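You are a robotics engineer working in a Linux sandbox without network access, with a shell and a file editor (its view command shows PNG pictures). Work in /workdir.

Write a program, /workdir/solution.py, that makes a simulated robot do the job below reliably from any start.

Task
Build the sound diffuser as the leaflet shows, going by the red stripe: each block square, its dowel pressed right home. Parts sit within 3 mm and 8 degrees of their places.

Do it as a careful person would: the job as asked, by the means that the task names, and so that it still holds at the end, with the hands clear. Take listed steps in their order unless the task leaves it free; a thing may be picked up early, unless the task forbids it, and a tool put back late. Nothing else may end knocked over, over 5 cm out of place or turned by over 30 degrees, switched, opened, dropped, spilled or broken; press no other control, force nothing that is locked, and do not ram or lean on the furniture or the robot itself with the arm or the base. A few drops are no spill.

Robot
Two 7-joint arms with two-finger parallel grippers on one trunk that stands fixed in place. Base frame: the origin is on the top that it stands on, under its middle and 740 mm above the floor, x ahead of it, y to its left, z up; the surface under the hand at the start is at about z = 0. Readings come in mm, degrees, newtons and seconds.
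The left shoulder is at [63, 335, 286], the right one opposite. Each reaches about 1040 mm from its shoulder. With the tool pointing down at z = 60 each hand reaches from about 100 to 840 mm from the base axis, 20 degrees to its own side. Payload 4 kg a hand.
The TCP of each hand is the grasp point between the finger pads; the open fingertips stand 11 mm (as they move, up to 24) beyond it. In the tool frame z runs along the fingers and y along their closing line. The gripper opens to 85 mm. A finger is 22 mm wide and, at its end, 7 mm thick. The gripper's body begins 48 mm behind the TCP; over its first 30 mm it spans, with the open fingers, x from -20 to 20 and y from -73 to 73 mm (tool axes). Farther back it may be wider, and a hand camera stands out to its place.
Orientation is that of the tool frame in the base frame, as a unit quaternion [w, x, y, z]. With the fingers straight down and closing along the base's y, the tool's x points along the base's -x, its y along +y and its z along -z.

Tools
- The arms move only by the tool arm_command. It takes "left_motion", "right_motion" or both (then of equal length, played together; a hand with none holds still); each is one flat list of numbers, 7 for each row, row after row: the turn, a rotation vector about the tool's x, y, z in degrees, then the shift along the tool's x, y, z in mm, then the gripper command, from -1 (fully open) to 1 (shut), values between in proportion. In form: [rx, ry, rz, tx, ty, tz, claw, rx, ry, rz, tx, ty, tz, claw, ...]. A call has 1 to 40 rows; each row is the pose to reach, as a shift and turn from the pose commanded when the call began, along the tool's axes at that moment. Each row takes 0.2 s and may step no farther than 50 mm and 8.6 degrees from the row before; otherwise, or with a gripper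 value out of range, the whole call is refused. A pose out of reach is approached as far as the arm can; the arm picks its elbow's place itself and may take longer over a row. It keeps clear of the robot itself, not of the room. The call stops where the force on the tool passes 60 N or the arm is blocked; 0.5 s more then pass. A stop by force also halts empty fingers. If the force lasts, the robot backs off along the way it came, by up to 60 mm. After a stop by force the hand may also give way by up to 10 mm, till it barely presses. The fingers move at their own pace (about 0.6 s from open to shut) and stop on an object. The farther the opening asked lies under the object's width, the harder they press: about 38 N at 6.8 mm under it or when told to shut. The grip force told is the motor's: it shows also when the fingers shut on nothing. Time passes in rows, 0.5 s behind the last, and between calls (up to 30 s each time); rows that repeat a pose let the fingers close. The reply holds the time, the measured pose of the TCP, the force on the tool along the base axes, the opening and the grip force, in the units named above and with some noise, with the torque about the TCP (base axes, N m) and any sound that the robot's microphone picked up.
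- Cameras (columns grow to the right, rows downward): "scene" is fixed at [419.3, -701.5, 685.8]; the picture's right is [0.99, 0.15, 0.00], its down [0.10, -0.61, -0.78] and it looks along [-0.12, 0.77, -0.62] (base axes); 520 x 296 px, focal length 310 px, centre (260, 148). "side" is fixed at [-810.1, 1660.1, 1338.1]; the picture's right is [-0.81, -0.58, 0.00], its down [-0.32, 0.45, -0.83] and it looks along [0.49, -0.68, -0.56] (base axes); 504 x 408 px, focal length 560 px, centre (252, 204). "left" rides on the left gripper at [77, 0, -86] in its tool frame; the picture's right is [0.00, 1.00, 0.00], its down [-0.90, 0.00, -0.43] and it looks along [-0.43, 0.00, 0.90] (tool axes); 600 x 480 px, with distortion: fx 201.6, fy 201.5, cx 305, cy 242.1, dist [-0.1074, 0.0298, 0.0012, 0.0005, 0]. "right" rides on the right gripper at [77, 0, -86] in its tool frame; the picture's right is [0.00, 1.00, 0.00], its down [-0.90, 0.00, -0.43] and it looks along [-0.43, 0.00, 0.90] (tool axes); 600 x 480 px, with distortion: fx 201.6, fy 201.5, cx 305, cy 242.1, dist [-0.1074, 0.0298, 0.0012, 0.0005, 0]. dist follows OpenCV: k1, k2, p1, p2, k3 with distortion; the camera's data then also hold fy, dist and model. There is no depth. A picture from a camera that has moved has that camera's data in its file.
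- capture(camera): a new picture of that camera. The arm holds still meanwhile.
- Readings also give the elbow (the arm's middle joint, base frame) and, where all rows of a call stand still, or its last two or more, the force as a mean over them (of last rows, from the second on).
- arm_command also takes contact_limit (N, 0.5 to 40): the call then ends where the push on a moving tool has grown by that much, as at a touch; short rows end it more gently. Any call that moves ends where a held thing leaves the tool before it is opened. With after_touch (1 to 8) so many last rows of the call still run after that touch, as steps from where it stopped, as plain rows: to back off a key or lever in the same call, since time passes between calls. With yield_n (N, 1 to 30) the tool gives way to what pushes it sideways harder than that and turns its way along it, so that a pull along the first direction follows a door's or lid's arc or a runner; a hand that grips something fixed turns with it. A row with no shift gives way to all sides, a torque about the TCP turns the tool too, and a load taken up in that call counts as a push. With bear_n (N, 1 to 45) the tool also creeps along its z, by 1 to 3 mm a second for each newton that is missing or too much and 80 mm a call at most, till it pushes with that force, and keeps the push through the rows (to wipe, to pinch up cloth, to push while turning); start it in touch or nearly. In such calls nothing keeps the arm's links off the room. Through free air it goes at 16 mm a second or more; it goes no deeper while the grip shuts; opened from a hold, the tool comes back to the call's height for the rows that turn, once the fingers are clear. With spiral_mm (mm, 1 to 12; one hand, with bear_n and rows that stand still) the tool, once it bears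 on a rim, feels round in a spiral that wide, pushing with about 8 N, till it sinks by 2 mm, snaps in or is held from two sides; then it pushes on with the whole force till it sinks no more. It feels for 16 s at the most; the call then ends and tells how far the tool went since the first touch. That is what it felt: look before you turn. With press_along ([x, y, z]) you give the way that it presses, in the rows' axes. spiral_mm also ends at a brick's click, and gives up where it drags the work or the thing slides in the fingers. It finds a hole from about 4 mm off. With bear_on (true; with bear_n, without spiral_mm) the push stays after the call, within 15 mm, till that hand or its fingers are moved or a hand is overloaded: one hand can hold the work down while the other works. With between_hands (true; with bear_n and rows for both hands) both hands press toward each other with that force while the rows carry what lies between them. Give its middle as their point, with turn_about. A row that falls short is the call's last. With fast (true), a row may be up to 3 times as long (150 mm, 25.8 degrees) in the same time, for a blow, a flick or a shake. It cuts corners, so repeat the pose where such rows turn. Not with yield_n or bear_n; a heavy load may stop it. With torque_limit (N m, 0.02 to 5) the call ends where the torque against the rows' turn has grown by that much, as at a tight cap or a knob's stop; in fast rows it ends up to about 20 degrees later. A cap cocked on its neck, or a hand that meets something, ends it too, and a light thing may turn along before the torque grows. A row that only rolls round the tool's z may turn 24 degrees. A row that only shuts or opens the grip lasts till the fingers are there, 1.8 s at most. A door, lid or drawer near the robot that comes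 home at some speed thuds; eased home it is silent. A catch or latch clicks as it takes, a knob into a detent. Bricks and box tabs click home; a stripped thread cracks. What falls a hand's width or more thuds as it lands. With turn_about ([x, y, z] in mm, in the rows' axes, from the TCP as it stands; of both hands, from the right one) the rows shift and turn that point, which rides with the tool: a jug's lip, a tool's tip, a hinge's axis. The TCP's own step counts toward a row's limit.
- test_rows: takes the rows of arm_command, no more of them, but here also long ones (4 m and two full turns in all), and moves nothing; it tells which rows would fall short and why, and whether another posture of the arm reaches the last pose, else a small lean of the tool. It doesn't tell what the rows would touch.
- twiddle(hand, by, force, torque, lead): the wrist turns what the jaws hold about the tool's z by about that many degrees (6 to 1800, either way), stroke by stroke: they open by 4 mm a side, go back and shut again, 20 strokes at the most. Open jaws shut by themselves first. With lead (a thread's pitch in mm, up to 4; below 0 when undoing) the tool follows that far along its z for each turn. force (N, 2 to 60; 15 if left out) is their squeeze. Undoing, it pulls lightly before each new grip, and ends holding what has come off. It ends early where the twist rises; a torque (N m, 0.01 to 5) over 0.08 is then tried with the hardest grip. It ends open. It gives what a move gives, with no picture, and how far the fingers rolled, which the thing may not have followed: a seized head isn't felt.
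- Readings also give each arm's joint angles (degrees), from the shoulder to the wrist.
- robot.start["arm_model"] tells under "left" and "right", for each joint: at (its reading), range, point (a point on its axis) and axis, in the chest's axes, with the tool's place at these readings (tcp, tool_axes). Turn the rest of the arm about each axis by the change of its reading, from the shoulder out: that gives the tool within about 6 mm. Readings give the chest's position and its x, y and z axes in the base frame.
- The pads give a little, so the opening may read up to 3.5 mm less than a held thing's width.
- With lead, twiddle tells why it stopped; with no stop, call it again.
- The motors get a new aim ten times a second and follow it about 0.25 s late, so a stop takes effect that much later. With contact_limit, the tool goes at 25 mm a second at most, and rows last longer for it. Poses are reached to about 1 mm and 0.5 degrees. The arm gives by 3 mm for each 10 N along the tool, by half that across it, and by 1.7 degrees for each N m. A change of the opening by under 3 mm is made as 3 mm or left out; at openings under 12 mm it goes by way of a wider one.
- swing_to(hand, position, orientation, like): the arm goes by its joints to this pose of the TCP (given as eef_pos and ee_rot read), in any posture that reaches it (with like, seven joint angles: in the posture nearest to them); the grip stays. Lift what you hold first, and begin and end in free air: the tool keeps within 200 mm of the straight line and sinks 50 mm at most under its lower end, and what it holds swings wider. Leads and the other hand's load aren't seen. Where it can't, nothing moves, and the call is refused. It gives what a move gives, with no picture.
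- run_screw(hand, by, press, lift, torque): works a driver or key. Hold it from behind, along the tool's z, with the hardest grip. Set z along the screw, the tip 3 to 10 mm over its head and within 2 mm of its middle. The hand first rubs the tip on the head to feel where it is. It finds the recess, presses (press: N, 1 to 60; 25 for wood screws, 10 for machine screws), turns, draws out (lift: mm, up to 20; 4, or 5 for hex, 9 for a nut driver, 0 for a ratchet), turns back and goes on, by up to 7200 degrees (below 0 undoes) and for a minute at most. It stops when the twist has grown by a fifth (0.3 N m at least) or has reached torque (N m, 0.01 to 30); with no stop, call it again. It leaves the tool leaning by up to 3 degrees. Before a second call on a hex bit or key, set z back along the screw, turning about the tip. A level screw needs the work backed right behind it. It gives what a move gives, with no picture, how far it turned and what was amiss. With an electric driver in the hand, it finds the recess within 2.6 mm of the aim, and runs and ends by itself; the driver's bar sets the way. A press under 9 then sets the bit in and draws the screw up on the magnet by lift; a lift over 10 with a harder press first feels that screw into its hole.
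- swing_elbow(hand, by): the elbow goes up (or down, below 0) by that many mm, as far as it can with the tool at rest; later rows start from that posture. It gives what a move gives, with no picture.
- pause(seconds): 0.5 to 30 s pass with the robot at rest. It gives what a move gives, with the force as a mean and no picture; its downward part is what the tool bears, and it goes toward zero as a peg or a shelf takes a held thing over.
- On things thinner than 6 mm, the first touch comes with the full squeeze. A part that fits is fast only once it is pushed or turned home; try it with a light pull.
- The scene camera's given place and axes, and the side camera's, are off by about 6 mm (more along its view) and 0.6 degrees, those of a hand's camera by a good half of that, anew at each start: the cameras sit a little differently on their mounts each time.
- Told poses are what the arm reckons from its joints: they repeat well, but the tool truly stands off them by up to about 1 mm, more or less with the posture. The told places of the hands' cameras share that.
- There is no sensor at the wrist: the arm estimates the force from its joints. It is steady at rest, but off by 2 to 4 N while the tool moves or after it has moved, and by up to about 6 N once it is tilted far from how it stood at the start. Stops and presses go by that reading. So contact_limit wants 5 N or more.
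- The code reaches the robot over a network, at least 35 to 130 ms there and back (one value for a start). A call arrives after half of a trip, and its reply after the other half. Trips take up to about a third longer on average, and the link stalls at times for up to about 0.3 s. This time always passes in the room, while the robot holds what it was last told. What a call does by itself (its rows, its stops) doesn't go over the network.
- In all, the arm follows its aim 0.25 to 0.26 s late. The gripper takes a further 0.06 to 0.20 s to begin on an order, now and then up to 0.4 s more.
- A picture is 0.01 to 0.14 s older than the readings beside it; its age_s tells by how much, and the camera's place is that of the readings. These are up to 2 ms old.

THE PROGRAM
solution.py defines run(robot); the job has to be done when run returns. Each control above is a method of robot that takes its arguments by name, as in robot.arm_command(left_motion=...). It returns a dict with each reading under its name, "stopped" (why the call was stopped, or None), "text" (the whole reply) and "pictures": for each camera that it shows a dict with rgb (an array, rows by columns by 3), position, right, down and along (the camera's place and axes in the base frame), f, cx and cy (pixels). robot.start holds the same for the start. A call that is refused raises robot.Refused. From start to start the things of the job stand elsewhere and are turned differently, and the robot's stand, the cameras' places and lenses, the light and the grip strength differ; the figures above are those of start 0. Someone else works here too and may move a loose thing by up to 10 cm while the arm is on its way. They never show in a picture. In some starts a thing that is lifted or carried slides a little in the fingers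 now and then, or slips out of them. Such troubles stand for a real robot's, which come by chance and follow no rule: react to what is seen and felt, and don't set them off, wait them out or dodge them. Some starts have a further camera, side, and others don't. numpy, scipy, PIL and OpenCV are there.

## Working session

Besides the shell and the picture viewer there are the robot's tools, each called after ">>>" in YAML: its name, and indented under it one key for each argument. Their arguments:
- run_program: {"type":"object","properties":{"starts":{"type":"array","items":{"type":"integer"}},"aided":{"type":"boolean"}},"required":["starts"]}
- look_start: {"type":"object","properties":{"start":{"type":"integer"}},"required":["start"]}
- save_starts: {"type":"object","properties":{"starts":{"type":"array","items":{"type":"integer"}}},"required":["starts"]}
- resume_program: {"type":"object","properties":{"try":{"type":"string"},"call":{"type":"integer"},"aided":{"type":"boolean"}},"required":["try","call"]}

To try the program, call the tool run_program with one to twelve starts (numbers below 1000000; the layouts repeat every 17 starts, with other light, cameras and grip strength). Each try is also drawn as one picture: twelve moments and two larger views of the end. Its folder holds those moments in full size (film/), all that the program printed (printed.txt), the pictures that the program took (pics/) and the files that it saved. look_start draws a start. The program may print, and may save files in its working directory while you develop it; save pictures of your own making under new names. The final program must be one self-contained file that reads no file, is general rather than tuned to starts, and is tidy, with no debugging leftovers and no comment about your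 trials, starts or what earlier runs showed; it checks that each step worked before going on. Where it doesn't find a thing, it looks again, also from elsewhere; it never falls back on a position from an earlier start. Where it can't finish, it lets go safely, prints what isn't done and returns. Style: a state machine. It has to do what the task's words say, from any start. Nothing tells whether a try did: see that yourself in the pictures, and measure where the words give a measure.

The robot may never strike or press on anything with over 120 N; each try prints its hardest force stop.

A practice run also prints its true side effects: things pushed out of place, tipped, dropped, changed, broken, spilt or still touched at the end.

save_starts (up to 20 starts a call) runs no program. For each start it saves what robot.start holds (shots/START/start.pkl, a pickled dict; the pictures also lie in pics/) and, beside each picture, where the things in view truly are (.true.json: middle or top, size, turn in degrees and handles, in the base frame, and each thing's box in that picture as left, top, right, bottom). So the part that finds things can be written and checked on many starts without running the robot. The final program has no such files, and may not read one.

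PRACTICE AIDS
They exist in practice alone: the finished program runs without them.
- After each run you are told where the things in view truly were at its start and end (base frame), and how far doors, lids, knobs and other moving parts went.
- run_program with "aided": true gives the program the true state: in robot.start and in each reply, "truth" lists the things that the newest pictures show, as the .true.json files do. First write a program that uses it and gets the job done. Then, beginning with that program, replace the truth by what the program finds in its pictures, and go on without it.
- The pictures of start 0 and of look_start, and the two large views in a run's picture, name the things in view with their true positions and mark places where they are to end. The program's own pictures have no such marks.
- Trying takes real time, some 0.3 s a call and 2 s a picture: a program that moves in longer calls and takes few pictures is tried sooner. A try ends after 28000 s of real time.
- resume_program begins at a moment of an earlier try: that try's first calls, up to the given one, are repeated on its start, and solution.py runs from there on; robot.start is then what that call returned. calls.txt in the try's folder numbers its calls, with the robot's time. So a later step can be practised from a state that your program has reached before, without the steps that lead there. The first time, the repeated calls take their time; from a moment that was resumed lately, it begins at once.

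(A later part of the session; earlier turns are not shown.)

```bash
cd /workdir && cat src/f_table.py src/g_space.py src/h_motion.py
```

```text
# ---------------------------------------------------------------------------------- the table

@dataclass
class Table:
    """What is known of the things on the table."""
    backing: np.ndarray = None
    leaflet: np.ndarray = None
    loose: list = field(default_factory=list)
    filled: list = field(default_factory=list)
    # The height to keep above at each cell of the map, and where a block could be laid down.
    ground: np.ndarray = field(default_factory=lambda: np.full(MAP_SHAPE, UNSEEN_HEIGHT))
    spots: np.ndarray = field(default_factory=lambda: np.zeros((0, 3)))

    @property
    def board(self):
        return Boxes(shift(z=-BACKING_HALF[2])[None], BACKING_HALF[None]).at(self.backing)

    @property
    def seated(self):
        return seated_blocks(self.backing, self.filled)

    def open_cells(self, kind):
        return [cell for cell in PLAN if PLAN[cell] == kind and cell not in self.filled]

    def loose_of(self, kind):
        return [block for block in self.loose if block.kind == kind]

    @property
    def due(self):
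        """The kind of block whose turn it is."""
        return next((kind for kind in HEIGHT if self.open_cells(kind)), None)

    def missing(self, held):
        return {kind: len(self.open_cells(kind)) - len(self.loose_of(kind))
                - (held is not None and held.kind == kind) for kind in HEIGHT}

    def neighbours(self, cell):
        return [other for other in self.filled if np.abs(np.subtract(other, cell)).max() == 1]

    def rim_height(self, cell):
        """How high above its seat a block must be to move freely."""
        return max([HEIGHT[PLAN[other]] for other in self.neighbours(cell)], default=DOWEL_LENGTH)

    def open_side(self, cell):
        """The way from a cell's middle that leads away from its neighbours."""
        offsets = np.array([cell, *self.neighbours(cell)]) - cell
        return -self.backing[:3, :2] @ (offsets.max(0) + offsets.min(0))

    def cell_under(self, block):
        """The open cell of its kind in which a block stands square, home or not."""
        for cell in self.open_cells(block.kind):
            off = inverse(seat(self.backing, cell)) @ block.pose
            if (length(off[:2, 3]) < 5 and off[2, 3] < DOWEL_LENGTH - 3 and off[2, 2] > 0.99
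                    and abs((yaw_of(off) + 45) % 90 - 45) < 8):
                return cell
        return None

    def boxes(self, without=()):
        if self.backing is None:
            return Boxes()
        loose = [block.boxes for block in self.loose if block not in without]
        return sum(loose, self.board + bodies(self.seated) + leaflet_boxes(self.leaflet))

    def find_fixtures(self, views):
        overhead = Overhead(views)
        backing, leaflet = find_backing(overhead, self.filled), find_leaflet(overhead)
        if backing is None or leaflet is None:
            return False
        self.backing, self.leaflet = refine_backing(views, backing, self.filled, Boxes())[1], leaflet
        self.ground = np.minimum(self.ground, BOARD_TOP + HEIGHT["tall"])
        return True

    def calibrate(self, views):
        backing = calibrate(views, self.backing, Boxes()) if views else None
        if backing is not None:
            self.backing = backing
        return backing is not None

    def find_loose(self, views, arms, rng):
        bases = MAST + arms[0].kinematics.column + arms[1].kinematics.column
        before, self.loose = self.loose, []
        wanted = self.missing(arms[0].held or arms[1].held)
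        self.loose = find_blocks(views, wanted, self.screens() + bases, rng)
        for block in self.loose:
            orient_block(block, self.screens(block))
            block.times_shifted = sum(old.times_shifted for old in before
                                      if length(place_of(old.pose) - place_of(block.pose)) < 25)
        self.map_ground(views, bases)

    def screens(self, block=None):
        """All that may hide a block or the backing from a camera."""
        others = [other for other in self.loose if other is not block]
        return bodies(self.seated + others) + leaflet_boxes(self.leaflet)[:1]

    def confirm(self, view, arm):
        """Checks that the things near enough to be seen well are where they were."""
        things = [(f"a {block.kind} block", block.pose, block.pattern, self.screens(block), 0.4)
                  for block in self.loose]
        things += [("the backing", self.backing, placed(backing_pattern(self.filled), self.backing),
                    self.screens(), 0.7),
                   ("the leaflet", self.leaflet, placed(leaflet_pattern(), self.leaflet),
                    self.screens(), 0.55)]
        for name, pose, pattern, screens, least in things:
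            sight = view.eye - place_of(pose)
            if length(sight) < 450 and unit(sight)[2] > 0.25:
                share = view.agreement(pattern, screens + arm.load.at(view.tool).grown(2.0))
                if share < 0.85: note("confirm", name, place_of(pose), share)
                if share < least:
                    raise Hindered(f"{name} is not where it was")

    def track_backing(self, view, arm):
        screens = bodies(self.loose) + arm.load.at(view.tool).grown(1.0)
        fit, pose = refine_backing([view], self.backing, self.filled, screens)
        if fit < 0.4:
            raise Hindered("the backing does not show as it should")
        self.backing = pose

    def look_closely(self, block, view, rng):
        """Corrects a loose block's pose by a view from close by."""
        screens = self.screens(block)
        block.views = [view] + block.views[:4]
        views = block.views[:3]
        nearby = climb(rating(block, [view] + views, screens), np.array(4 * [block.pose]),
                       (4, 4, 4, 5, 5, 5), 12, rng)
        fits = [refine_block(block, pose, views, screens) for pose in (block.pose, nearby)]
        fit, pose = fits[int(fits[1][0] > fits[0][0] + 0.05)]
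        note("close", block.kind, fits[0][0], fits[1][0], to_vector(inverse(block.pose) @ pose))
        if fit < 0.4:
            raise Hindered(f"the {block.kind} block does not show as it should")
        block.pose = pose
        orient_block(block, screens, trust=1.0)

    def map_ground(self, views, bases):
        """Maps the racks and other boards, and the bare spots on them and on the table."""
        things = self.boxes()
        wood, bare = np.zeros((2,) + MAP_SHAPE)
        for view in views:
            labels = np.where(view.covered_by(things.grown(3.0)), HIDDEN, view.labels)
            labels = view.label_at(MAP_POINTS + BOARD_TOP * UP, labels)
            weight = unit(view.eye - MAP_POINTS)[..., 2] ** 3
            wood += weight * np.isin(labels, (WOOD, RED, YELLOW))
            bare += weight * np.isin(labels, (PALE, OTHER))
        seen = wood + bare > 0.1
        nearest = ndimage.distance_transform_edt(~seen, return_distances=False, return_indices=True)
        boards = ndimage.binary_opening(ndimage.binary_closing(wood > bare), iterations=2)
        boards = ndimage.binary_dilation(boards, iterations=4, mask=wood > bare)[tuple(nearest)]
        covered = things.distances((MAP_POINTS + 10 * UP).reshape(-1, 3)).min(0).reshape(MAP_SHAPE) < 12
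        under_backing = self.board.distances(MAP_POINTS.reshape(-1, 3))[0].reshape(MAP_SHAPE) < 4
        self.ground = BOARD_TOP * ndimage.binary_dilation(boards & ~under_backing)

        feet = np.transpose(map_cells((things + bases).corners().reshape(-1, 3)))[:, ::-1]
        on_table = cv2.fillConvexPoly(np.zeros(MAP_SHAPE, np.uint8),
                                      cv2.convexHull(feet.astype(np.int32)), 1) > 0
        free = on_table & seen & ~covered
        room = CELL * sum(ndimage.distance_transform_edt(free & level) for level in (boards, ~boards))
        spots = []
        while room.max() > 30 and len(spots) < 24:
            cell = np.unravel_index(room.argmax(), MAP_SHAPE)
            spots.append(MAP_POINTS[cell] + self.ground[cell] * UP)
            room[length(MAP_POINTS - MAP_POINTS[cell]) < 55] = 0
        self.spots = np.reshape(spots, (-1, 3))


# ---------------------------------------------------------------------------------- clear ways

TIGHT_GAP, EASY_GAP, SWING_GAP = 1.5, 7.0, 18.0
BEYOND_TABLE = Boxes.spanning((-400, -200, -900, 900, 0, 1500), (-400, 1200, 850, 900, 0, 1500),
                              (-400, 1200, -900, -850, 0, 1500))


def gap_cost(gaps):
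    return np.where(gaps > TIGHT_GAP, np.maximum(EASY_GAP - gaps, 0) / 2, np.inf)


def swing_time(start, end):
    return np.abs(end - start).max(-1) / 20


class Space:
    """One arm among all that it has to keep clear of. A shape is the boxes that ride with the tool."""

    def __init__(self, kinematics, boxes, ground):
        self.kinematics, self.ground = kinematics, ground
        self.near_links = boxes + MAST + BEYOND_TABLE
        self.near_hand = self.near_links + kinematics.column

    def hand_gaps(self, tools, shape):
        poses = (tools[..., None, :, :] @ shape.poses).reshape(-1, 4, 4)
        halves = np.resize(shape.halves, (len(poses), 3))
        points = apply(poses, LATTICE * halves[:, None])
        gaps = np.minimum((points[..., 2] - self.ground[map_cells(points)]).min(1), SWING_GAP + 5)
        thing, part = np.nonzero(self.near_hand.distances(place_of(poses)) < length(halves) + gaps)
        things = self.near_hand[thing]
        np.minimum.at(gaps, part, box_gaps(poses[part], halves[part], things.poses, things.halves))
        return gaps.reshape(tools.shape[:-2] + (len(shape.poses),)).min(-1)

    def link_gaps(self, tools, balls, shape):
        around = self.near_links.distances(balls.reshape(-1, 3)).min(0).reshape(balls.shape[:2])
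        upper_arm = apply(inverse(tools), balls[:, :UPPER_ARM_BALLS])
        own = shape.distances(upper_arm.reshape(-1, 3)).min(0).reshape(upper_arm.shape[:2])
        return np.c_[around, own, balls[..., 2] - BOARD_TOP].min(1) - LINK_RADIUS

    def gaps(self, joints, shape):
        tools, balls = self.kinematics.body(joints)
        return np.minimum(self.hand_gaps(tools, shape), self.link_gaps(tools, balls, shape))

    def strains(self, joints, ways, shape):
        """The strain at each pose of straight ways that are followed from the given postures."""
        strains = []
        for goals in np.swapaxes(ways, 0, 1):
            joints = self.kinematics.follow(joints, goals)
            tools, balls = self.kinematics.body(joints)
            missed = np.where(length(place_of(tools) - place_of(goals)) < 1, 0, np.inf)
            strains.append(self.kinematics.strain(joints) + missed
                           + gap_cost(self.link_gaps(tools, balls, shape)))
        return np.transpose(strains)

    def postures(self, ways, costs, shape):
        """All postures from which the ways can be followed: the way's index, the joints, the cost."""
        joints = self.kinematics.rough_postures(ways[:, 0])
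        way, posture = np.nonzero(np.isfinite(self.kinematics.strain(joints) + costs[:, None]))
        if not len(way):
            return way, np.zeros((0, 7)), np.zeros(0)
        joints = self.kinematics.follow(joints[way, posture], ways[way, 0])
        costs = costs[way] + self.strains(joints, ways[way], shape).max(1)
        return tuple(part[np.isfinite(costs)] for part in (way, joints, costs))

    def can_swing(self, start, end, shape):
        """Whether the joints can go straight there; only close to the ends may it be tight."""
        rough = place_of(self.kinematics.chain(np.linspace(start, end, 9))[0])
        if (length(rough - np.linspace(rough[0], rough[-1], 9)).max() > 170
                or rough[:, 2].min() < rough[[0, -1], 2].min() - 35):
            return False
        count = int(max(length(np.diff(rough, axis=0)).sum() / 15, 5 * swing_time(start, end))) + 3
        joints = np.linspace(start, end, count)
        gaps = self.gaps(joints, shape)
        parts = apply(self.kinematics.chain(joints)[0], place_of(shape.poses))
        needed = [max(gaps[i] - 2, min(gaps[i], TIGHT_GAP) - 0.2)
                  + 0.2 * np.maximum(length(parts - parts[i]).max(1) - 60, 0) for i in (0, -1)]
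        return bool((gaps >= np.minimum(np.minimum(*needed), SWING_GAP)).all())

    def waypoints(self, start, end, shape, scattered, rng):
        """Postures in free air: above the direct way, drawn back from its ends, and scattered."""
        kinematics = self.kinematics
        direct = np.linspace(start, end, 5)
        tools = kinematics.chain(direct)[0]
        seeds = [direct] * 3 + [direct[[0, -1]]] * 2
        goals = ([shift(z=rise) @ tools for rise in (60, 130, 220)]
                 + [tools[[0, -1]] @ shift(z=-back) for back in (60, 140)])
        joints = kinematics.follow(np.concatenate(seeds), np.concatenate(goals), 5)
        joints = np.r_[joints, rng.choice(joints, scattered) + rng.normal(0, 20, (scattered, 7))]
        tools = kinematics.chain(joints)[0]
        return joints[(kinematics.room(joints) > 0) & (self.gaps(joints, shape) >= SWING_GAP)
                      & (tools[:, 2, 3] < 520) & (tools[:, 2, 2] < 0.1)]

    def route(self, start, end, shape, rng):
        """The postures to swing through, the last being the end; None if there is no clear way."""
        for scattered in (0, 30, 80):
            nodes = np.r_[[start, end], self.waypoints(start, end, shape, scattered, rng)]
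            places = place_of(self.kinematics.chain(nodes)[0])
            costs = 1 + swing_time(nodes[:, None], nodes) + length(places[:, None] - places) / 200
            proven = set()
            while True:
                after = dijkstra(costs, indices=1, return_predecessors=True)[1]
                if after[0] < 0:
                    break
                stops = [0]
                while stops[-1] != 1:
                    stops.append(after[stops[-1]])
                for a, b in zip(stops, stops[1:]):
                    if (a, b) not in proven and not self.can_swing(nodes[a], nodes[b], shape):
                        costs[a, b] = costs[b, a] = np.inf
                        break
                    proven.add((a, b))
                else:
                    return nodes[stops[1:]]
        return None


# ---------------------------------------------------------------------------------- moving

ROW_SECONDS = 0.2
TOUCH_FORCE = 8.0
GIVE = 0.35  # mm that the hand yields for each newton
REST = (280, 520, 330, 70)  # where an idle hand waits: x, y, z and yaw, counted outward


class Link:
    """The connection to the robot, with its newest readings."""

    def __init__(self, robot):
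        self.robot, self.readings = robot, robot.start

    def call(self, control, **arguments):
        try:
            reply = getattr(self.robot, control)(**arguments)
        except self.robot.Refused as refusal:
            raise Hindered(f"{control} was refused: {refusal}") from refusal
        if "left_eef_pos" in reply:
            self.readings = reply
        return reply


class Arm:
    def __init__(self, link, side):
        self.link, self.side, self.outward = link, side, 1 if side == "left" else -1
        start = link.readings
        chest = frame(start["chest position"], start["chest axes"])
        self.kinematics = Kinematics(start["arm_model"][side], chest)
        self.mount = Mount()
        self.claw = -1.0
        self.idle_force = self.reading("wrist_force")
        self.held = None  # the block between the fingers
        self.grip = None  # the tool's pose in that block's frame
        self.rest = self.kinematics.easiest_posture(self.own_side(*REST))

    def own_side(self, x, y, z, yaw):
        """A pose with the tool pointing down; y and yaw count outward."""
        return shift(x, self.outward * y, z) @ turn("z", self.outward * yaw) @ DOWN

    def reading(self, name):
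        return np.array(self.link.readings[f"{self.side}_{name}"], float)

    @property
    def joints(self):
        return self.reading("joint angles")

    @property
    def opening(self):
        return float(np.clip(self.reading("opening"), 0, FULL_OPENING))

    @property
    def pose(self):
        axes = Rotation.from_quat(np.roll(self.reading("ee_rot"), -1)).as_matrix().T
        return frame(self.reading("eef_pos"), axes)

    @property
    def load(self):
        return Block(self.held.kind, inverse(self.grip)).boxes if self.held else Boxes()

    @property
    def shape(self):
        return hand_shape(self.opening) + self.load

    def holds(self, width):
        return self.claw == 1 and width - 5 < self.opening < width + 3

    def take(self, block):
        """Notes a block as held, in the one of its frames whose y is the fingers' closing line."""
        grips = QUARTER_TURNS @ inverse(block.pose) @ self.pose
        grip = grips[grips[:, 1, 1].argmax()]
        lean = np.degrees(np.arctan2(-grip[0, 2], -grip[2, 2]))
        self.held, self.grip = block, shift(grip[0, 3], 0, grip[2, 3]) @ turn("y", lean) @ DOWN

    def check_load(self):
        if self.held and not self.holds(WIDTH):
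            kind, self.held = self.held.kind, None
            raise Hindered(f"the {kind} block has slipped out of the fingers")

    def boxes(self, joints):
        """The whole arm in a posture."""
        tool, balls = self.kinematics.body(joints[None])
        links = Boxes(shift(*balls[0].T), np.full(balls[0].shape, 0.9 * LINK_RADIUS))
        return self.shape.at(tool[0]) + links + self.kinematics.column

    def play(self, rows, **options):
        motion = [float(n) for row in rows for n in (*np.roll(to_vector(row), 3), self.claw)]
        return self.link.call("arm_command", **{f"{self.side}_motion": motion}, **options)

    def glide(self, goal, speed, **options):
        """Goes straight to a pose, at about so many mm a second."""
        change = inverse(self.pose) @ goal
        step = max(speed * ROW_SECONDS, length(place_of(change)) / 36)
        return self.play([*line_between(np.eye(4), change, step), change], **options)

    def feel(self, goal, speed=25.0, force=TOUCH_FORCE):
        """Goes straight to a pose unless it touches something; tells whether it got there."""
        return not self.glide(goal, speed, contact_limit=force)["stopped"]

    def push(self, goal, force):
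        """Pushes slowly toward a pose until the force is reached; tells what was heard."""
        return self.glide(goal, 8, contact_limit=force).get("heard")

    def wriggle_in(self, force):
        """Feels for the hole under the dowel and pushes in; tells what was heard."""
        self.feel(shift(z=-12) @ self.pose, speed=10, force=6)
        return self.play(4 * [np.eye(4)], bear_n=force, spiral_mm=4,
                         press_along=(-self.pose[2, :3]).tolist()).get("heard")

    def ease_off(self):
        """Takes back a push by as much as the arm has given under it."""
        excess = self.reading("wrist_force")[2] - self.idle_force[2]
        if excess > 5:
            self.glide(shift(z=GIVE * excess) @ self.pose, 25)

    def set_opening(self, opening):
        claw = 1 - 2 * opening / FULL_OPENING
        if claw != self.claw:
            self.claw = claw
            self.play(3 * [np.eye(4)])

    def swing(self, joints):
        goal = self.kinematics.chain(joints[None])[0][0]
        quaternion = np.roll(Rotation.from_matrix(goal[:3, :3]).as_quat(), 1)
        reply = self.link.call("swing_to", hand=self.side, position=place_of(goal).tolist(),
                               orientation=quaternion.tolist(), like=joints.tolist())
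        if length(place_of(self.pose) - place_of(goal)) > 8:
            raise Hindered(f"the {self.side} arm fell short: {reply['stopped']}")

    def look(self, screens):
        self.link.call("pause", seconds=0.5)
        self.idle_force = self.reading("wrist_force")
        picture = self.link.call("capture", camera=self.side)["pictures"][self.side]
        return View(picture, self.mount, self.opening, screens + self.kinematics.column)
```

```bash
cd /workdir && cat src/i_plan.py
```

```text
# ---------------------------------------------------------------------------------- grips

QUARTER_TURNS = turn("z", np.arange(0, 360, 90))
PAD_MIDDLE = 12.0  # behind the fingertip


@dataclass
class Grips:
    """Poses of the tool in a block's frame, and the width that the fingers close on."""
    poses: np.ndarray
    costs: np.ndarray
    width: float = WIDTH


def body_grips(holds, offsets=(0, 5, 10, 15, 20)):
    """Grips across a block for each (lean from its axis, height of the pads' middle, cost).

    The offsets move the pads toward the hand, which keeps them off what the block lies on.
    """
    poses, costs = [], []
    for lean, height, cost in holds:
        for side, offset in itertools.product((1, -1), offsets) if lean % 180 else [(1, 0)]:
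            poses.append(shift(side * offset, 0, height) @ turn("y", side * lean) @ DOWN
                         @ shift(z=PAD_MIDDLE - fingertip(WIDTH)))
            costs.append(cost + (offset / 9) ** 2)
    return Grips((QUARTER_TURNS[:, None] @ np.array(poses)).reshape(-1, 4, 4), np.tile(costs, 4))


def seating_hold(kind, lean, depth=24):
    """The fingers reach only so deep, as a block's neighbours are at least 30 mm lower."""
    sine, cosine = np.sin(np.radians(lean)), np.cos(np.radians(lean))
    return (lean, HEIGHT[kind] / 2 - depth + FINGER_HALF_WIDTH * sine + PAD_MIDDLE * cosine,
            (24 - depth) / 4 + 0.6 * (lean / 30) ** 2)


def seating_grips(kind):
    return body_grips([seating_hold(kind, lean, depth)
                       for lean in range(0, 91, 15) for depth in (24, 18)])


def shifting_grips(kind):
    heights = np.arange(0, HEIGHT[kind] / 2 - 10, 22)
    return body_grips([(lean, height, abs(height) / 30 + abs(lean - 90) / 60)
                       for lean in range(30, 151, 15) for height in np.union1d(heights, -heights)])


def dowel_grips(kind):
    width = 2 * DOWEL_RADIUS
    poses = [turn("z", roll) @ shift(side * (lean - 135) / 7, 0, -HEIGHT[kind] / 2 - 2.5)
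             @ turn("y", side * lean) @ DOWN @ shift(-side * FINGER_HALF_WIDTH, 0, -fingertip(width))
             for roll in range(0, 360, 15) for lean in range(90, 151, 15) for side in (1, -1)]
    return Grips(np.array(poses), np.zeros(len(poses)), width)


def lean_cost(tools):
    lean = np.degrees(np.arccos(np.clip(-tools[..., 2, 2], -1, 1)))
    return np.where(lean < 80, 1.2 * (lean / 45) ** 2, np.inf)


# ---------------------------------------------------------------------------------- planning

STAND_OFF, LIFT, TUG_LENGTH = 70.0, 35.0, 45.0
APPROACH_PLAY, RELEASE_PLAY = np.array([22.0, 10.0]), 12.0  # openings beyond the gripped width
WAY_LEFT = np.array([1, 0.7, 0.4, 0.15, 0])  # the points at which a straight way is checked


@dataclass
class Goals:
    """Straight ways by which a block may reach a goal, and for each the cell, if it is a seat."""
    ways: np.ndarray
    costs: np.ndarray
    cells: list

    @classmethod
    def from_above(cls, poses, costs, cells, height):
        poses = (np.reshape(poses, (-1, 1, 4, 4)) @ QUARTER_TURNS).reshape(-1, 1, 4, 4)
        return cls(shift(z=height * WAY_LEFT) @ poses, np.repeat(costs, 4),
                   [cell for cell in cells for _ in QUARTER_TURNS])


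@dataclass
class Placing:
    joints: np.ndarray  # where the straight way begins
    goal: np.ndarray
    cell: tuple


@dataclass
class Job:
    """One block's move, and the grips and goals from which it was chosen."""
    arm: Arm
    block: Block
    grips: Grips
    goals: Goals
    cost: float
    grip: np.ndarray
    opening: float
    joints: np.ndarray  # at the stand-off
    placing: Placing


def cheapest(jobs):
    return min(filter(None, jobs), key=lambda job: job.cost, default=None)


class Planner:
    def __init__(self, table, arms):
        self.table, self.arms = table, arms
        self.setbacks = []  # poses of the tool at which something went wrong

    def other(self, arm):
        return self.arms[arm is self.arms[0]]

    def space(self, arm, without=(), other_at_rest=True):
        other = self.other(arm)
        boxes = self.table.boxes(without) + other.boxes(other.rest if other_at_rest else other.joints)
        return Space(arm.kinematics, boxes, self.table.ground)

    def setback_cost(self, tools):
        return sum(3.0 * ((length(place_of(tools) - place_of(pose)) < 25)
                          & ((tools[:, :3, :3] * pose[:3, :3]).sum((1, 2)) > 2.95))
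                   for pose in self.setbacks)

    def picks(self, arm, block, tools, costs, width):
        """Ways to grip at these poses: the pose's index, the joints, the cost and the opening."""
        space, around, shut = self.space(arm), self.space(arm, [block]), hand_shape(width)
        costs = costs + lean_cost(tools) + self.setback_cost(tools)
        usable = np.flatnonzero(np.isfinite(costs))
        approach = tools[usable, None] @ shift(z=-STAND_OFF * WAY_LEFT)
        lift = shift(z=LIFT * np.array([0, 0.5, 1])) @ tools[usable, None]
        by_play = np.array([gap_cost(space.hand_gaps(approach, hand_shape(width + play)).min(1))
                            for play in APPROACH_PLAY])
        costs = costs[usable] + by_play.min(0) + gap_cost(around.hand_gaps(lift, shut).min(1)) / 2
        ways = np.concatenate([approach[:, [0, -1]], lift[:, -1:]], 1)
        way, joints, costs = space.postures(ways, costs, shut)
        return usable[way], joints, costs, width + APPROACH_PLAY[by_play.argmin(0)[way]]

    def placings(self, arm, block, grips, goals, width):
        """Ways to take a block to a goal: the grip's index, the goal's, the joints and the cost."""
        space, shut = self.space(arm, [block]), hand_shape(width)
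        ways = (goals.ways @ grips[:, None, None]).reshape((-1,) + goals.ways.shape[1:])
        costs = (np.tile(goals.costs, len(grips)) + lean_cost(ways[:, -1]) / 4
                 + self.setback_cost(ways[:, -1]))
        usable = np.flatnonzero(np.isfinite(costs))
        gaps = np.minimum(space.hand_gaps(ways[usable], hand_shape(width + RELEASE_PLAY)).min(1),
                          space.hand_gaps(ways[usable, -1], shut))
        way, joints, costs = space.postures(ways[usable, ::2], costs[usable] + gap_cost(gaps), shut)
        return *np.divmod(usable[way], max(len(goals.cells), 1)), joints, costs

    def placing(self, arm, goals):
        """The best way to set down what the arm holds, or None."""
        _, goal, joints, costs = self.placings(arm, arm.held, arm.grip[None], goals, WIDTH)
        if not len(costs):
            return None
        best = np.argmin(costs + swing_time(arm.joints, joints) / 3)
        return Placing(joints[best], goals.ways[goal[best], -1], goals.cells[goal[best]])

    def job(self, arm, block, grips, goals):
        """The best way for an arm to pick a block and bring it to one of the goals, or None."""
        if not goals.cells or self.lying_on(block):
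            return None
        grip, joints, costs, openings = self.picks(arm, block, block.pose @ grips.poses,
                                                   grips.costs, grips.width)
        travel = swing_time(arm.joints, joints)
        costs = costs + travel / 8 + np.minimum(travel, 1.0)
        ranked = np.array(list(dict.fromkeys(grip[np.argsort(costs)])))
        best = None
        for batch in (ranked[i:i + 12] for i in range(0, len(ranked), 12)):
            if best and best.cost < costs[grip == batch[0]].min() + goals.costs.min() + 1:
                break
            held, goal, ends, end_costs = self.placings(arm, block, grips.poses[batch], goals,
                                                        grips.width)
            totals = costs[:, None] + end_costs + swing_time(joints[:, None], ends) / 5
            totals[grip[:, None] != batch[held]] = np.inf
            if totals.size:
                i, j = np.unravel_index(totals.argmin(), totals.shape)
                placing = Placing(ends[j], goals.ways[goal[j], -1], goals.cells[goal[j]])
                best = cheapest([best, Job(arm, block, grips, goals, totals[i, j], grips.poses[grip[i]],
                                           openings[i], joints[i], placing)])
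        return best

    def best_job(self, block, grips, goals):
        return cheapest(self.job(arm, block, grips, goals) for arm in self.arms)

    def loose_near(self, boxes, gap, apart_from):
        """The loose blocks that come closer than the gap to any of the boxes."""
        return [block for block in self.table.loose
                if block is not apart_from and block.boxes.gap_to(boxes) < gap]

    def lying_on(self, block):
        raised = block.body.grown(-4.0).at(shift(z=20))
        return [other for other in self.loose_near(raised, 0.0, block)
                if other.pose[2, 3] > block.pose[2, 3] + 10]

    def in_the_way(self, cell, block):
        """The loose blocks that lie where this one would go down into a cell."""
        side = WIDTH / 2
        shaft = Boxes.spanning((-side, side, -side, side, 0, 200)).at(shift(*HOLES[cell]))
        return self.loose_near(shaft.at(self.table.backing), 3.0, block)

    def ease(self, block, poses, grips):
        """What it would cost to pick the block if it lay at each of the poses."""
        table = replace(self.table, loose=[other for other in self.table.loose if other is not block])
        tools = (poses[:, None] @ grips.poses).reshape(-1, 4, 4)
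        ease = np.full(len(poses), 20.0)
        for arm in self.arms:
            tool, _, costs, _ = Planner(table, self.arms).picks(
                arm, block, tools, np.tile(grips.costs, len(poses)), grips.width)
            np.minimum.at(ease, tool // len(grips.poses), costs)
        return ease

    def seats(self, block, cells):
        cells = [cell for cell in cells if not self.in_the_way(cell, block)]
        highest = max([HEIGHT[PLAN[cell]] for cell in self.table.filled], default=10.0)
        return Goals.from_above([seat(self.table.backing, cell) for cell in cells],
                                np.zeros(len(cells)), cells, highest + DOWEL_LENGTH + SWING_GAP + 4)

    def resting_places(self, block, slant=0.0, away_from=None):
        """Bare places on which the block can be laid so that it is easily gripped for seating."""
        shape = Block(block.kind, np.eye(4)).boxes
        lying = turn("z", np.arange(0, 360, 30)) @ turn("y", 90)
        poses = (shift(*(self.table.spots + WIDTH / 2 * UP).T)[:, None] @ lying).reshape(-1, 4, 4)
        room = self.space(self.arms[0], [block]).hand_gaps(shift(z=14) @ poses, shape.grown(10.0))
        under = self.table.ground[map_cells(apply(poses, CORNERS * block.half))]
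        poses = poses[(room > 2) & (np.ptp(under, axis=1) == 0)]
        if away_from is not None:
            poses = poses[length(place_of(poses) - away_from) > 170]
        costs = (self.ease(block, poses, body_grips([seating_hold(block.kind, 45)], [5]))
                 + length(place_of(poses) - place_of(block.pose)) / 400)
        best = np.argsort(costs)[:24]
        poses = poses[best] @ turn("y", -slant)
        rise = -shape.at(turn("y", 90 - slant)).corners()[..., 2].min() - WIDTH / 2
        return Goals.from_above(shift(z=rise) @ poses, costs[best], len(best) * [None], 50.0)

    def tugs(self, block):
        """Ways along the table by which a block can be drawn out of a tight corner."""
        directions = turn("z", np.arange(0, 360, 15))[:, :3, 0]
        slides = TUG_LENGTH * directions[:, None] * (1 - WAY_LEFT)[:, None]
        ways = shift(*np.moveaxis(slides, -1, 0)) @ block.pose
        core = Block(block.kind, np.eye(4)).body.grown(-5.0)
        gaps = self.space(self.arms[0], [block]).hand_gaps(ways, core)
        ways = ways[gaps.min(1) > np.minimum(gaps[:, 0], 4.0) - 1]
        costs = self.ease(block, ways[:, -1], shifting_grips(block.kind))
        best = np.argsort(costs)[:4]
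        return Goals(ways[best], costs[best], len(best) * [None])

    def next_seating(self, kind):
        """The easiest job out of the best way to share a kind's open cells among its blocks."""
        blocks, cells, grips = self.table.loose_of(kind), self.table.open_cells(kind), seating_grips(kind)
        jobs = {(block, cell): self.best_job(block, grips, self.seats(block, [cell]))
                for block in blocks for cell in cells}
        shares = [[jobs[pair] for pair in zip(blocks, order) if jobs[pair]]
                  for order in itertools.permutations(cells)]
        return cheapest(min(shares, key=lambda share: (-len(share), sum(job.cost for job in share))))

    def next_shifting(self, kind):
        """A job that moves a block elsewhere, for when none of the kind can be seated as it lies."""
        blocks, cells = self.table.loose_of(kind), self.table.open_cells(kind)
        shifts = [(other, place_of(self.table.backing)) for cell in cells
                  for other in self.in_the_way(cell, None)]
        shifts += [(other, place_of(block.pose)) for block in blocks for other in self.lying_on(block)]
        shifts += [(block, None) for block in blocks]
        crowded = blocks + seated_blocks(self.table.backing, cells)
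        shifts += [(other, place_of(block.pose)) for gap in (20, 70, 160) for block in crowded
                   for other in self.loose_near(block.body, gap, block)]
        for block, away_from in sorted(shifts, key=lambda shifted: shifted[0].times_shifted // 2):
            places = self.resting_places(block, away_from=away_from)
            job = (self.best_job(block, shifting_grips(block.kind), places)
                   or self.best_job(block, dowel_grips(block.kind), self.tugs(block)))
            if job:
                return job
        return None

    def reach(self, arm, ways, costs, shape, without=()):
        """The cheapest of some straight ways of the tool: its cost, its index and the joints."""
        space = self.space(arm, without)
        costs = costs + gap_cost(space.hand_gaps(ways, shape).min(1)) + self.setback_cost(ways[:, -1])
        way, joints, costs = space.postures(ways, costs, shape)
        costs = costs + swing_time(arm.joints, joints) / 4
        return min(zip(costs, way, joints), key=lambda found: found[0], default=(np.inf, None, None))

    def way_out(self, arm):
        """The pose in free air to which the tool can draw straight up or, if empty, straight back."""
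        space, steps = self.space(arm, other_at_rest=False), np.arange(0.0, 160.0, 12.0)
        ways = np.array([shift(z=steps) @ arm.pose, arm.pose @ shift(z=-steps)][:1 if arm.held else 2])
        gaps = space.hand_gaps(ways, arm.shape)
        strains = space.strains(np.tile(arm.joints, (len(ways), 1)), ways, arm.shape)
        faults = np.cumsum((gaps < min(gaps[0, 0], TIGHT_GAP) - 1) | np.isinf(strains), 1)
        merit = np.minimum(gaps, SWING_GAP + 2) - steps / 25 - 50 * faults - 500 * (steps < LIFT)
        return ways.reshape(-1, 4, 4)[merit.argmax()]
```

```bash
cd /workdir && cat src/j_builder.py; cat mk.sh dev_tail.py dev.py ed.py
```

```text
# ---------------------------------------------------------------------------------- the job

LOOKOUT_HEIGHT = 320.0
# Where each hand looks from (x, y, z, yaw; counted outward): usually, and if something is missing.
LOOKOUTS = (((260, 140, 320, 0), (380, 290, 330, 160), (200, 540, 320, 140), REST),
            ((230, 40, 310, 20), (430, 60, 340, 100), (500, 430, 330, 130), (260, 620, 310, 100)))
PUSH_FORCE, PRESS_FORCE = 22.0, 35.0  # with the block in the fingers, and with them on its top
MOST_SETBACKS, MOST_JOBS = 25, 60


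class State(Enum):
    SURVEY = auto()
    CHOOSE = auto()
    APPROACH = auto()
    GRIP = auto()
    TUG = auto()
    CARRY = auto()
    LAY_DOWN = auto()
    ALIGN = auto()
    INSERT = auto()
    CHECK = auto()
    PRESS = auto()
    RECOVER = auto()
    INSPECT = auto()
    FINISH = auto()
    DONE = auto()


class Builder:
    """Each state is a method that does one step, checks it and names the next state."""

    def __init__(self, robot):
        link = Link(robot)
        self.arms = [Arm(link, "left"), Arm(link, "right")]
        self.table = Table()
        self.planner = Planner(self.table, self.arms)
        self.rng = np.random.default_rng(0)
        self.arm = self.arms[0]  # the one at work
        self.job = self.placing = self.block = None
        self.pushed_home = False
        self.misses = self.setbacks = self.jobs_begun = 0

    def build(self):
        state = State.SURVEY
        while state is not State.DONE:
            try:
                state = getattr(self, state.name.lower())()
            except Hindered as reason:
                print(f"{state.name.lower()}: {reason}")
                self.setbacks += 1
                state = State.RECOVER if self.setbacks < MOST_SETBACKS else State.FINISH

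    # ------------------------------------------------------------------------------ states

    def survey(self):
        """Finds everything anew, and looks again from elsewhere while something is missing."""
        for attempt in range(3):
            views = [view for arm in self.arms for view in self.look_around(arm, attempt)]
            if not self.table.find_fixtures(views):
                continue
            for arm in self.arms:
                if not arm.mount.calibrated:
                    views += self.calibrate(arm)
            self.table.find_loose(views, self.arms, self.rng)
            missing = self.table.missing(self.arm.held)
            if not any(missing.values()) or (attempt and not missing.get(self.table.due)):
                break
        if self.table.backing is None:
            raise Hindered("the backing or the leaflet is not to be seen")
        return State.CARRY if self.arm.held else State.CHOOSE

    def choose(self):
        kind = self.table.due
        if kind is None:
            return State.INSPECT
        self.jobs_begun += 1
        if self.jobs_begun > MOST_JOBS:
            return State.FINISH
        for self.block in self.table.loose_of(kind):
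            if self.table.cell_under(self.block):
                return State.PRESS
        self.job = self.planner.next_seating(kind) or self.planner.next_shifting(kind)
        if self.job is None:
            self.setbacks += MOST_SETBACKS // 3
            raise Hindered(f"no {kind} block is to be had")
        self.arm, self.block, self.misses = self.job.arm, self.job.block, 0
        return State.APPROACH

    def approach(self):
        """Brings the open hand near the block, looks closely and plans the grip anew."""
        arm, block = self.arm, self.block
        for _ in range(3):
            self.clear_way(arm)
            self.travel(arm, self.job.joints, self.job.opening, block.pose @ self.job.grip)
            view = self.look(arm)
            self.table.confirm(view, arm)
            self.table.look_closely(block, view, self.rng)
            self.job = self.planner.job(arm, block, self.job.grips, self.job.goals)
            if self.job is None:
                break
            if swing_time(arm.joints, self.job.joints) < 0.6:
                return State.GRIP
        return State.CHOOSE

    def grip(self):
        arm, block, job = self.arm, self.block, self.job
        tool = block.pose @ job.grip
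        arm.set_opening(job.opening)
        if all(arm.feel(tool @ shift(z=-back)) for back in (STAND_OFF - 20, 0)):
            arm.set_opening(0)
        if not arm.holds(job.grips.width):
            self.planner.setbacks.append(tool)
            arm.set_opening(job.opening)
            raise Hindered(f"the {block.kind} block was not caught")
        if job.grips.width < WIDTH:
            return State.TUG
        self.table.loose.remove(block)
        arm.take(block)
        self.withdraw(arm)
        self.measure_grip(self.look(arm))
        return State.CARRY

    def tug(self):
        """Draws a block along the table by its dowel."""
        arm, block, job = self.arm, self.block, self.job
        start = arm.pose
        arm.feel(shift(z=1) @ job.placing.goal @ job.grip)
        block.pose = arm.pose @ inverse(start) @ block.pose
        return self.leave_lying(job.grips.width)

    def carry(self):
        """Takes the block above its hole or, if it cannot be seated as it is held, a bare place."""
        arm, block, planner = self.arm, self.block, self.planner
        choices = [partial(planner.resting_places, block, slant) for slant in (0, 20, 40)]
        if self.job.placing.cell and self.misses < 5:
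            choices[:0] = [partial(planner.seats, block, cells)
                           for cells in ([self.job.placing.cell], self.table.open_cells(block.kind))]
        elif not self.job.placing.cell and not self.misses:
            choices.insert(0, lambda: self.job.goals)
        self.placing = next(filter(None, (planner.placing(arm, goals()) for goals in choices)), None)
        if self.placing is None:
            self.put_down_here()
            raise Hindered(f"there was no way to take the {block.kind} block anywhere")
        self.clear_way(arm)
        self.travel(arm, self.placing.joints, aim=self.placing.goal @ arm.grip)
        return State.ALIGN if self.placing.cell else State.LAY_DOWN

    def lay_down(self):
        arm, block = self.arm, self.block
        view = self.look(arm)
        self.measure_grip(view)
        self.table.confirm(view, arm)
        arm.feel(shift(z=25) @ self.placing.goal @ arm.grip)
        arm.feel(shift(z=-20) @ self.placing.goal @ arm.grip, speed=15)
        arm.check_load()
        block.pose = arm.pose @ inverse(arm.grip)
        if block.pose[2, 3] > self.placing.goal[2, 3] + 8:
            self.planner.setbacks.append(self.placing.goal @ arm.grip)
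            raise Hindered("something is in the way where the block was to lie")
        self.table.loose.append(block)
        return self.leave_lying(WIDTH)

    def align(self):
        """Measures block and backing in one picture, and again from just above the neighbours."""
        arm, cell = self.arm, self.placing.cell
        for last in (False, True):
            view = self.look(arm)
            self.measure_grip(view)
            self.table.confirm(view, arm)
            self.table.track_backing(view, arm)
            placing = self.planner.placing(arm, self.planner.seats(self.block, [cell]))
            if placing is None or length(to_vector(inverse(placing.goal) @ self.placing.goal)) > 30:
                self.misses += 1
                self.withdraw(arm)
                return State.CARRY
            self.placing = placing
            rises = [self.rise()] + ([] if last else [self.table.rim_height(cell) + 8])
            if not all(arm.feel(shift(z=rise) @ placing.goal @ arm.grip) for rise in rises):
                raise Hindered("the block met something above the backing")
        return State.INSERT

    def insert(self):
        """Lowers the block past its neighbours and pushes the dowel in."""
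        arm, cell = self.arm, self.placing.cell
        home = self.placing.goal @ arm.grip
        aside = 1.2 * self.table.open_side(cell) + (self.misses > 1) * self.rng.normal(0, (0.8, 0.8, 0))
        heard = None
        if (arm.feel(shift(*aside + (self.rise() - 1) * UP) @ home)
                and arm.feel(shift(*aside + (DOWEL_LENGTH + 5) * UP) @ home)):
            arm.feel(shift(z=DOWEL_LENGTH + 3) @ home)
            heard = arm.wriggle_in(PUSH_FORCE) if self.misses else arm.push(shift(z=-12) @ home, PUSH_FORCE)
        arm.check_load()
        if not heard and self.rise() > DOWEL_LENGTH - 5:
            self.misses += 1
            self.withdraw(arm)
            return State.ALIGN if self.misses < 5 else State.CARRY
        self.pushed_home = heard == "snap" and self.rise() < 4
        self.block.pose = shift(z=max(self.rise(), 0)) @ self.placing.goal
        self.table.loose.append(self.block)
        self.release(WIDTH)
        return State.CHECK

    def check(self):
        """Looks whether the block sits square and right home."""
        arm, block = self.arm, self.block
        view = self.look(arm)
        self.table.confirm(view, arm)
        self.table.track_backing(view, arm)
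        block.views = []
        self.table.look_closely(block, view, self.rng)
        cell = self.table.cell_under(block)
        if cell and self.pushed_home and block.pose[2, 3] < seat(self.table.backing, cell)[2, 3] + 3:
            self.table.loose.remove(block)
            self.table.filled.append(cell)
        return State.CHOOSE

    def press(self):
        """Presses with shut fingers on a block that stands in its hole."""
        block = self.block
        top = shift(*place_of(block.pose @ shift(z=block.half[2])))
        tools = (top @ turn("z", np.arange(0, 360, 30))[:, None] @ turn("y", np.array([0, -20, 20]))
                 @ DOWN @ shift(z=-fingertip(0))).reshape(-1, 4, 4)
        ways = shift(z=np.array([35, 0])) @ tools[:, None]
        found = {arm: self.planner.reach(arm, ways, 8 * lean_cost(tools), hand_shape(0), [block])
                 for arm in self.arms}
        arm = self.arm = min(found, key=lambda arm: found[arm][0])
        _, way, joints = found[arm]
        if joints is None:
            raise Hindered(f"no hand gets at the top of the {block.kind} block")
        self.clear_way(arm)
        self.travel(arm, joints, 0, tools[way])
        arm.push(shift(z=-32) @ tools[way], PRESS_FORCE)
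        self.pushed_home = True
        self.withdraw(arm)
        arm.set_opening(WIDTH + APPROACH_PLAY[0])
        return State.CHECK

    def recover(self):
        """Gets the hand into free air after a setback."""
        arm = self.arm
        self.misses += 1
        if arm.held and not arm.holds(WIDTH):
            arm.held = None
        if self.planner.space(arm).hand_gaps(arm.pose, arm.shape) < SWING_GAP:
            self.withdraw(arm)
        return State.SURVEY

    def inspect(self):
        """Looks at the finished work once more."""
        arm = self.arm
        for view in self.look_at_backing(arm, 260, 1):
            self.table.confirm(view, arm)
        return State.FINISH

    def finish(self):
        with suppress(Hindered):
            if self.arm.held:
                self.misses = MOST_SETBACKS
                self.carry()
                self.lay_down()
        with suppress(Hindered):
            if self.arm.held:
                self.put_down_here()
        for arm in self.arms:
            with suppress(Hindered):
                self.travel(arm, arm.rest)
        left = [f"{PLAN[cell]} block in column {cell[0] + 1}, row {cell[1] + 1} from the stripe"
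                for cell in PLAN if cell not in self.table.filled]
        print("Not done: " + "; ".join(left) if left else "All ten blocks are home.")
        return State.DONE

    # ------------------------------------------------------------------------------ moving

    def travel(self, arm, joints, opening=None, aim=None):
        """Swings to a posture by a clear way. If there is none, the aim is avoided from then on."""
        shape = arm.shape if opening is None else arm.shape + hand_shape(opening)
        if swing_time(arm.joints, joints) > 0.1:
            route = self.planner.space(arm, other_at_rest=False).route(arm.joints, joints, shape, self.rng)
            if route is None:
                self.planner.setbacks += [] if aim is None else [aim]
                raise NoWay(f"there is no clear way for the {arm.side} arm")
            for stop in route:
                arm.swing(stop)
                arm.check_load()
        if opening is not None:
            arm.set_opening(opening)

    def clear_way(self, arm):
        other = self.planner.other(arm)
        self.travel(other, other.rest)

    def withdraw(self, arm):
        if not arm.feel(self.planner.way_out(arm), force=15):
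            raise Hindered(f"the {arm.side} hand met something as it drew back")
        arm.check_load()

    def release(self, width):
        self.arm.ease_off()
        self.arm.set_opening(width + RELEASE_PLAY)
        self.arm.held = None
        self.withdraw(self.arm)

    def leave_lying(self, width):
        block = self.block
        block.times_shifted += 1
        block.views = []
        self.release(width)
        view = self.look(self.arm)
        self.table.confirm(view, self.arm)
        self.table.look_closely(block, view, self.rng)
        return State.CHOOSE

    def put_down_here(self):
        arm = self.arm
        while arm.pose[2, 3] > 0 and arm.feel(shift(z=-100) @ arm.pose):
            arm.check_load()
        self.release(WIDTH)

    def rise(self):
        """How high the held block is above its goal."""
        return (self.arm.pose @ inverse(self.arm.grip))[2, 3] - self.placing.goal[2, 3]

    # ------------------------------------------------------------------------------ looking

    def look(self, arm):
        other = self.planner.other(arm)
        return arm.look(other.boxes(other.joints) + MAST)

    def look_from(self, arm, poses):
        """The view from the handiest of the poses, in a list that is empty if none can be reached."""
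        joints = self.planner.reach(arm, poses[:, None], np.zeros(len(poses)), arm.shape)[2]
        if joints is not None:
            with suppress(NoWay):
                self.clear_way(arm)
                self.travel(arm, joints, None if arm.held else FULL_OPENING)
                return [self.look(arm)]
        return []

    def look_around(self, arm, attempt):
        if self.table.backing is None:
            for each in self.arms:
                if each.pose[2, 3] < LOOKOUT_HEIGHT - 15:
                    each.glide(shift(z=LOOKOUT_HEIGHT - each.pose[2, 3]) @ each.pose, 150)
        lookouts = LOOKOUTS[attempt % 2] + (attempt > 1) * self.rng.normal(0, (40, 40, 0, 20), (4, 4))
        return [view for place in lookouts for view in self.look_from(arm, arm.own_side(*place)[None])]

    def look_at_backing(self, arm, height, count):
        x, y, _ = place_of(self.table.backing)
        views = []
        for yaw, lean in ((100, -15), (50, 12), (5, 0))[-count:]:
            yaws = yaw + self.rng.uniform(-10, 10) + np.array([0, 15])
            poses = arm.own_side(x - 10, arm.outward * y, height, yaws) @ turn("y", lean)
            views += self.look_from(arm, poses)
        return views

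    def calibrate(self, arm):
        views = self.look_at_backing(arm, 185, 3)
        if not self.table.calibrate(views):
            raise Hindered(f"the {arm.side} camera's views of the backing disagree")
        return views

    def measure_grip(self, view):
        arm = self.arm
        arm.check_load()
        arm.grip = find_grip(view, arm.held.kind, arm.grip, self.rng)


def run(robot):
    Builder(robot).build()
#!/bin/bash
cd /workdir
cat src/[a-z]_*.py dev_tail.py > solution.py
[ -n "$1" ] && echo "$1" >> solution.py
(cat src/[a-z]_*.py; echo 'def note(*a): print("     ",*[f"{x:.2f}" if isinstance(x,(float,np.floating)) else x for x in a]) if VERBOSE else None'; echo 'VERBOSE=[]'; echo 'np.set_printoptions(precision=1, suppress=True, linewidth=250)') > lib.py
python3 -c "import solution"


# ---- development only
import pickle as _pk, time as _time, traceback as _tb, builtins as _bi, copy as _copy
np.set_printoptions(precision=1, suppress=True, linewidth=250)
_LOG, _OUT, _T = [], [], [0.0]
def _f(a): return f"{a:.2f}" if isinstance(a, (float, np.floating)) else str(a)
def note(*a): _OUT.append("      " + " ".join(map(_f, a)))
def print(*a): _OUT.append("!! " + " ".join(map(str, a))); _bi.print(f"[{len(_LOG)}]", *a)
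_call = Link.call
def _logged(self, control, **k):
    r = _call(self, control, **k)
    _LOG.append((control, k, {a: b for a, b in r.items() if a != "pictures"}))
    side = k.get("hand") or ("left" if "left_motion" in k else "right" if "right_motion" in k else None)
    if "time" in r: _T[0] = r["time"]
    if side:
        extra = {a: b for a, b in k.items() if a in ("contact_limit", "bear_n")}
        off = np.abs(np.array(k["like"]) - r[side + "_joint angles"]).max().round(1) if "like" in k else ""
        _OUT.append(f"   #{len(_LOG)} {control[:5]} {side[0]} {extra or ''} {r[side+'_eef_pos']} F{r[side+'_wrist_force']} o{r[side+'_opening']} {off} {r.get('heard') or ''} {(r['stopped'] or '')[:110]}")
    if control == "capture": _OUT.append(f"   #{len(_LOG)} pic {k['camera']}")
    return r
Link.call = _logged
_glide = Arm.glide
def _g(self, goal, *a, **k):
    r = _glide(self, goal, *a, **k)
    _OUT[-1] += f" err{place_of(self.pose) - place_of(goal)} {length(to_vector(inverse(goal) @ self.pose)[3:]):.2f}"
    return r
Arm.glide = _g
_SNAP = {}
_look = Builder.look
def _l(self, arm):
    v = _look(self, arm); t = self.table
    _SNAP[len(_LOG)] = dict(side=arm.side, state=_STATE[0], mount=arm.mount.error, opening=arm.opening, held=arm.held and arm.held.kind, grip=arm.grip,
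        backing=t.backing, leaflet=t.leaflet, filled=list(t.filled), loose=[(b.kind, b.pose) for b in t.loose], joints={a.side: a.joints for a in self.arms},
        block=self.block and (self.block.kind, self.block.pose), ground=t.ground, spots=t.spots, cell=self.placing and self.placing.cell, goal=self.placing and self.placing.goal)
    return v
Builder.look = _l
_STATE = [None]
def _wrap(name):
    f = getattr(Builder, name)
    def g(self):
        _STATE[0] = name; _OUT.append(f"== {name} t={_T[0]:.0f} #{len(_LOG)}")
        s = f(self)
        if name == "choose" and s is State.APPROACH:
            j = self.job; tool = j.block.pose @ j.grip
            _OUT.append(f"JOB {j.block.kind} {place_of(j.block.pose)} axis{j.block.pose[:3,2]} {j.arm.side} cost {j.cost:.1f} phi {np.degrees(np.arccos(np.clip(-j.grip[2,2],-1,1))):.0f} cam {j.grip[2,0]:.1f} lean {np.degrees(np.arccos(np.clip(-tool[2,2],-1,1))):.0f} open {j.opening} -> {j.placing.cell or place_of(j.placing.goal)}")
        if name == "choose": _save()
        if _STOP and _STOP(self, name): return State.DONE
        return s
    setattr(Builder, name, g)
for _s in State:
    if _s is not State.DONE: _wrap(_s.name.lower())
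_STOP = lambda b, name: b.setbacks > 5 or _T[0] > 1800
def _save():
    open("trace.txt", "w").write("\n".join(_OUT) + "\n"); _pk.dump((_START[0], _LOG, _SNAP), open("log.pkl", "wb"))
_START = []
def run(robot):
    _START.append({k: v for k, v in robot.start.items() if k != "pictures"})
    try: Builder(robot).build()
    except Exception: print(_tb.format_exc()[-900:])
    finally: _save(); _bi.print("sim time", _T[0], "calls", len(_LOG))
import os;os.environ['OMP_NUM_THREADS']=os.environ['OPENBLAS_NUM_THREADS']='1'
from lib import *
import lib,pickle,json,glob,sys,time
from mont import mont
PAL=np.array([(0,0,0),(70,70,70),(170,170,170),(150,200,230),(0,0,255),(0,255,255),(160,160,0),(0,128,255),(90,20,120)],np.uint8)
class Run:
    def __init__(s,name):
        s.dir=sorted(glob.glob(f'runs/*{name}'))[-1];s.start,s.log,s.snap=pickle.load(open(s.dir+'/log.pkl','rb'))
        files=[f for f in sorted(glob.glob(s.dir+'/pics/*.png'),key=lambda f:int(os.path.basename(f).split('_')[0])) if '/000_' not in f]
        s.files=dict(zip([i+1 for i,l in enumerate(s.log) if l[0]=='capture'],files))
    def picture(s,n):
        f=s.files[n];p=json.load(open(f[:-3]+'json'));p['rgb']=cv2.imread(f)[...,::-1];return p
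    def truth(s,n): return [t for t in s.log[n-1][2].get('truth',[]) if 'centre' in t]
    def builder(s,n):
        k=s.snap[n]
        class R: start={**s.start,**s.log[n-2][2]}
        b=Builder(R);t=b.table
        t.backing,t.leaflet,t.filled,t.loose,t.ground,t.spots=k['backing'],k['leaflet'],list(k['filled']),[Block(*x) for x in k['loose']],k['ground'],k['spots']
        for a in b.arms:
            a.mount.error=[x for x in s.snap.values() if x['side']==a.side][-1]['mount'];a.mount.calibrated=True
        b.arm=a=b.arms[k['side']=='right']
        if k['held']: a.held=Block(*k['block']);a.grip=k['grip']
        b.block=a.held or (k['block'] and min(t.loose,key=lambda x:length(place_of(x.pose)-place_of(k['block'][1])),default=None))
        o=b.planner.other(a)
        return b,View(s.picture(n),a.mount,k['opening'],o.boxes(o.joints)+MAST+a.kinematics.column)
def draw(v,B,sc=2,marks=(),im=None):
    im=cv2.resize(np.ascontiguousarray(v.lens['rgb'][...,::-1] if im is None else im),None,fx=sc,fy=sc,interpolation=cv2.INTER_CUBIC)
    for c in B.corners():
        for a,b in BOX_EDGES:
            u=(v.project(np.linspace(c[a],c[b],8))+.5)*sc-.5
            if abs(u).max()<900*sc: cv2.polylines(im,[np.rint(u*16).astype(np.int32)],False,(255,0,0),1,cv2.LINE_AA,4)
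    m=cv2.resize((v.labels==HIDDEN).astype(np.uint8),None,fx=sc,fy=sc,interpolation=0)
    cv2.drawContours(im,cv2.findContours(m,cv2.RETR_LIST,1)[0],-1,(0,255,0),1)
    for mk in marks:
        for u in mk.pixels: cv2.circle(im,tuple(np.rint((u+.5)*sc-.5).astype(int).tolist()),2,(0,0,255),-1)
    return im
def crop(im,v,p,r,sc):
    u=np.clip(v.project(np.array([p],float))[0],r,v.size-r).astype(int);return im[(u[1]-r)*sc:(u[1]+r)*sc,(u[0]-r)*sc:(u[0]+r)*sc]
if __name__=='__main__':
    R=Run(sys.argv[1]);ims=[];mode=sys.argv[2]
    for n in map(int,sys.argv[3:]):
        n=min(R.snap,key=lambda k:abs(k-n));b,v=R.builder(n);B=b.table.boxes()+b.arm.load.at(v.tool)
        if mode=='full': ims.append(draw(v,B,1)[:400])
        elif mode=='raw': ims.append(v.lens['rgb'][:400,:,::-1])
        elif mode=='lab': ims+=[v.lens['rgb'][:400,:,::-1],draw(v,B,1,im=PAL[v.labels])[:400]]
        else: ims.append(crop(draw(v,B,2),v,place_of(v.tool@inverse(b.arm.grip) if b.arm.held else b.block.pose),110,2))
    mont(ims,min(len(ims),2 if mode=='lab' or len(ims)==4 else 3))
def sub(f,a,b):
    import glob
    p=glob.glob('/workdir/src/'+f+'*')[0];s=open(p).read();assert s.count(a)==1,(f,a,s.count(a));open(p,'w').write(s.replace(a,b))
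```

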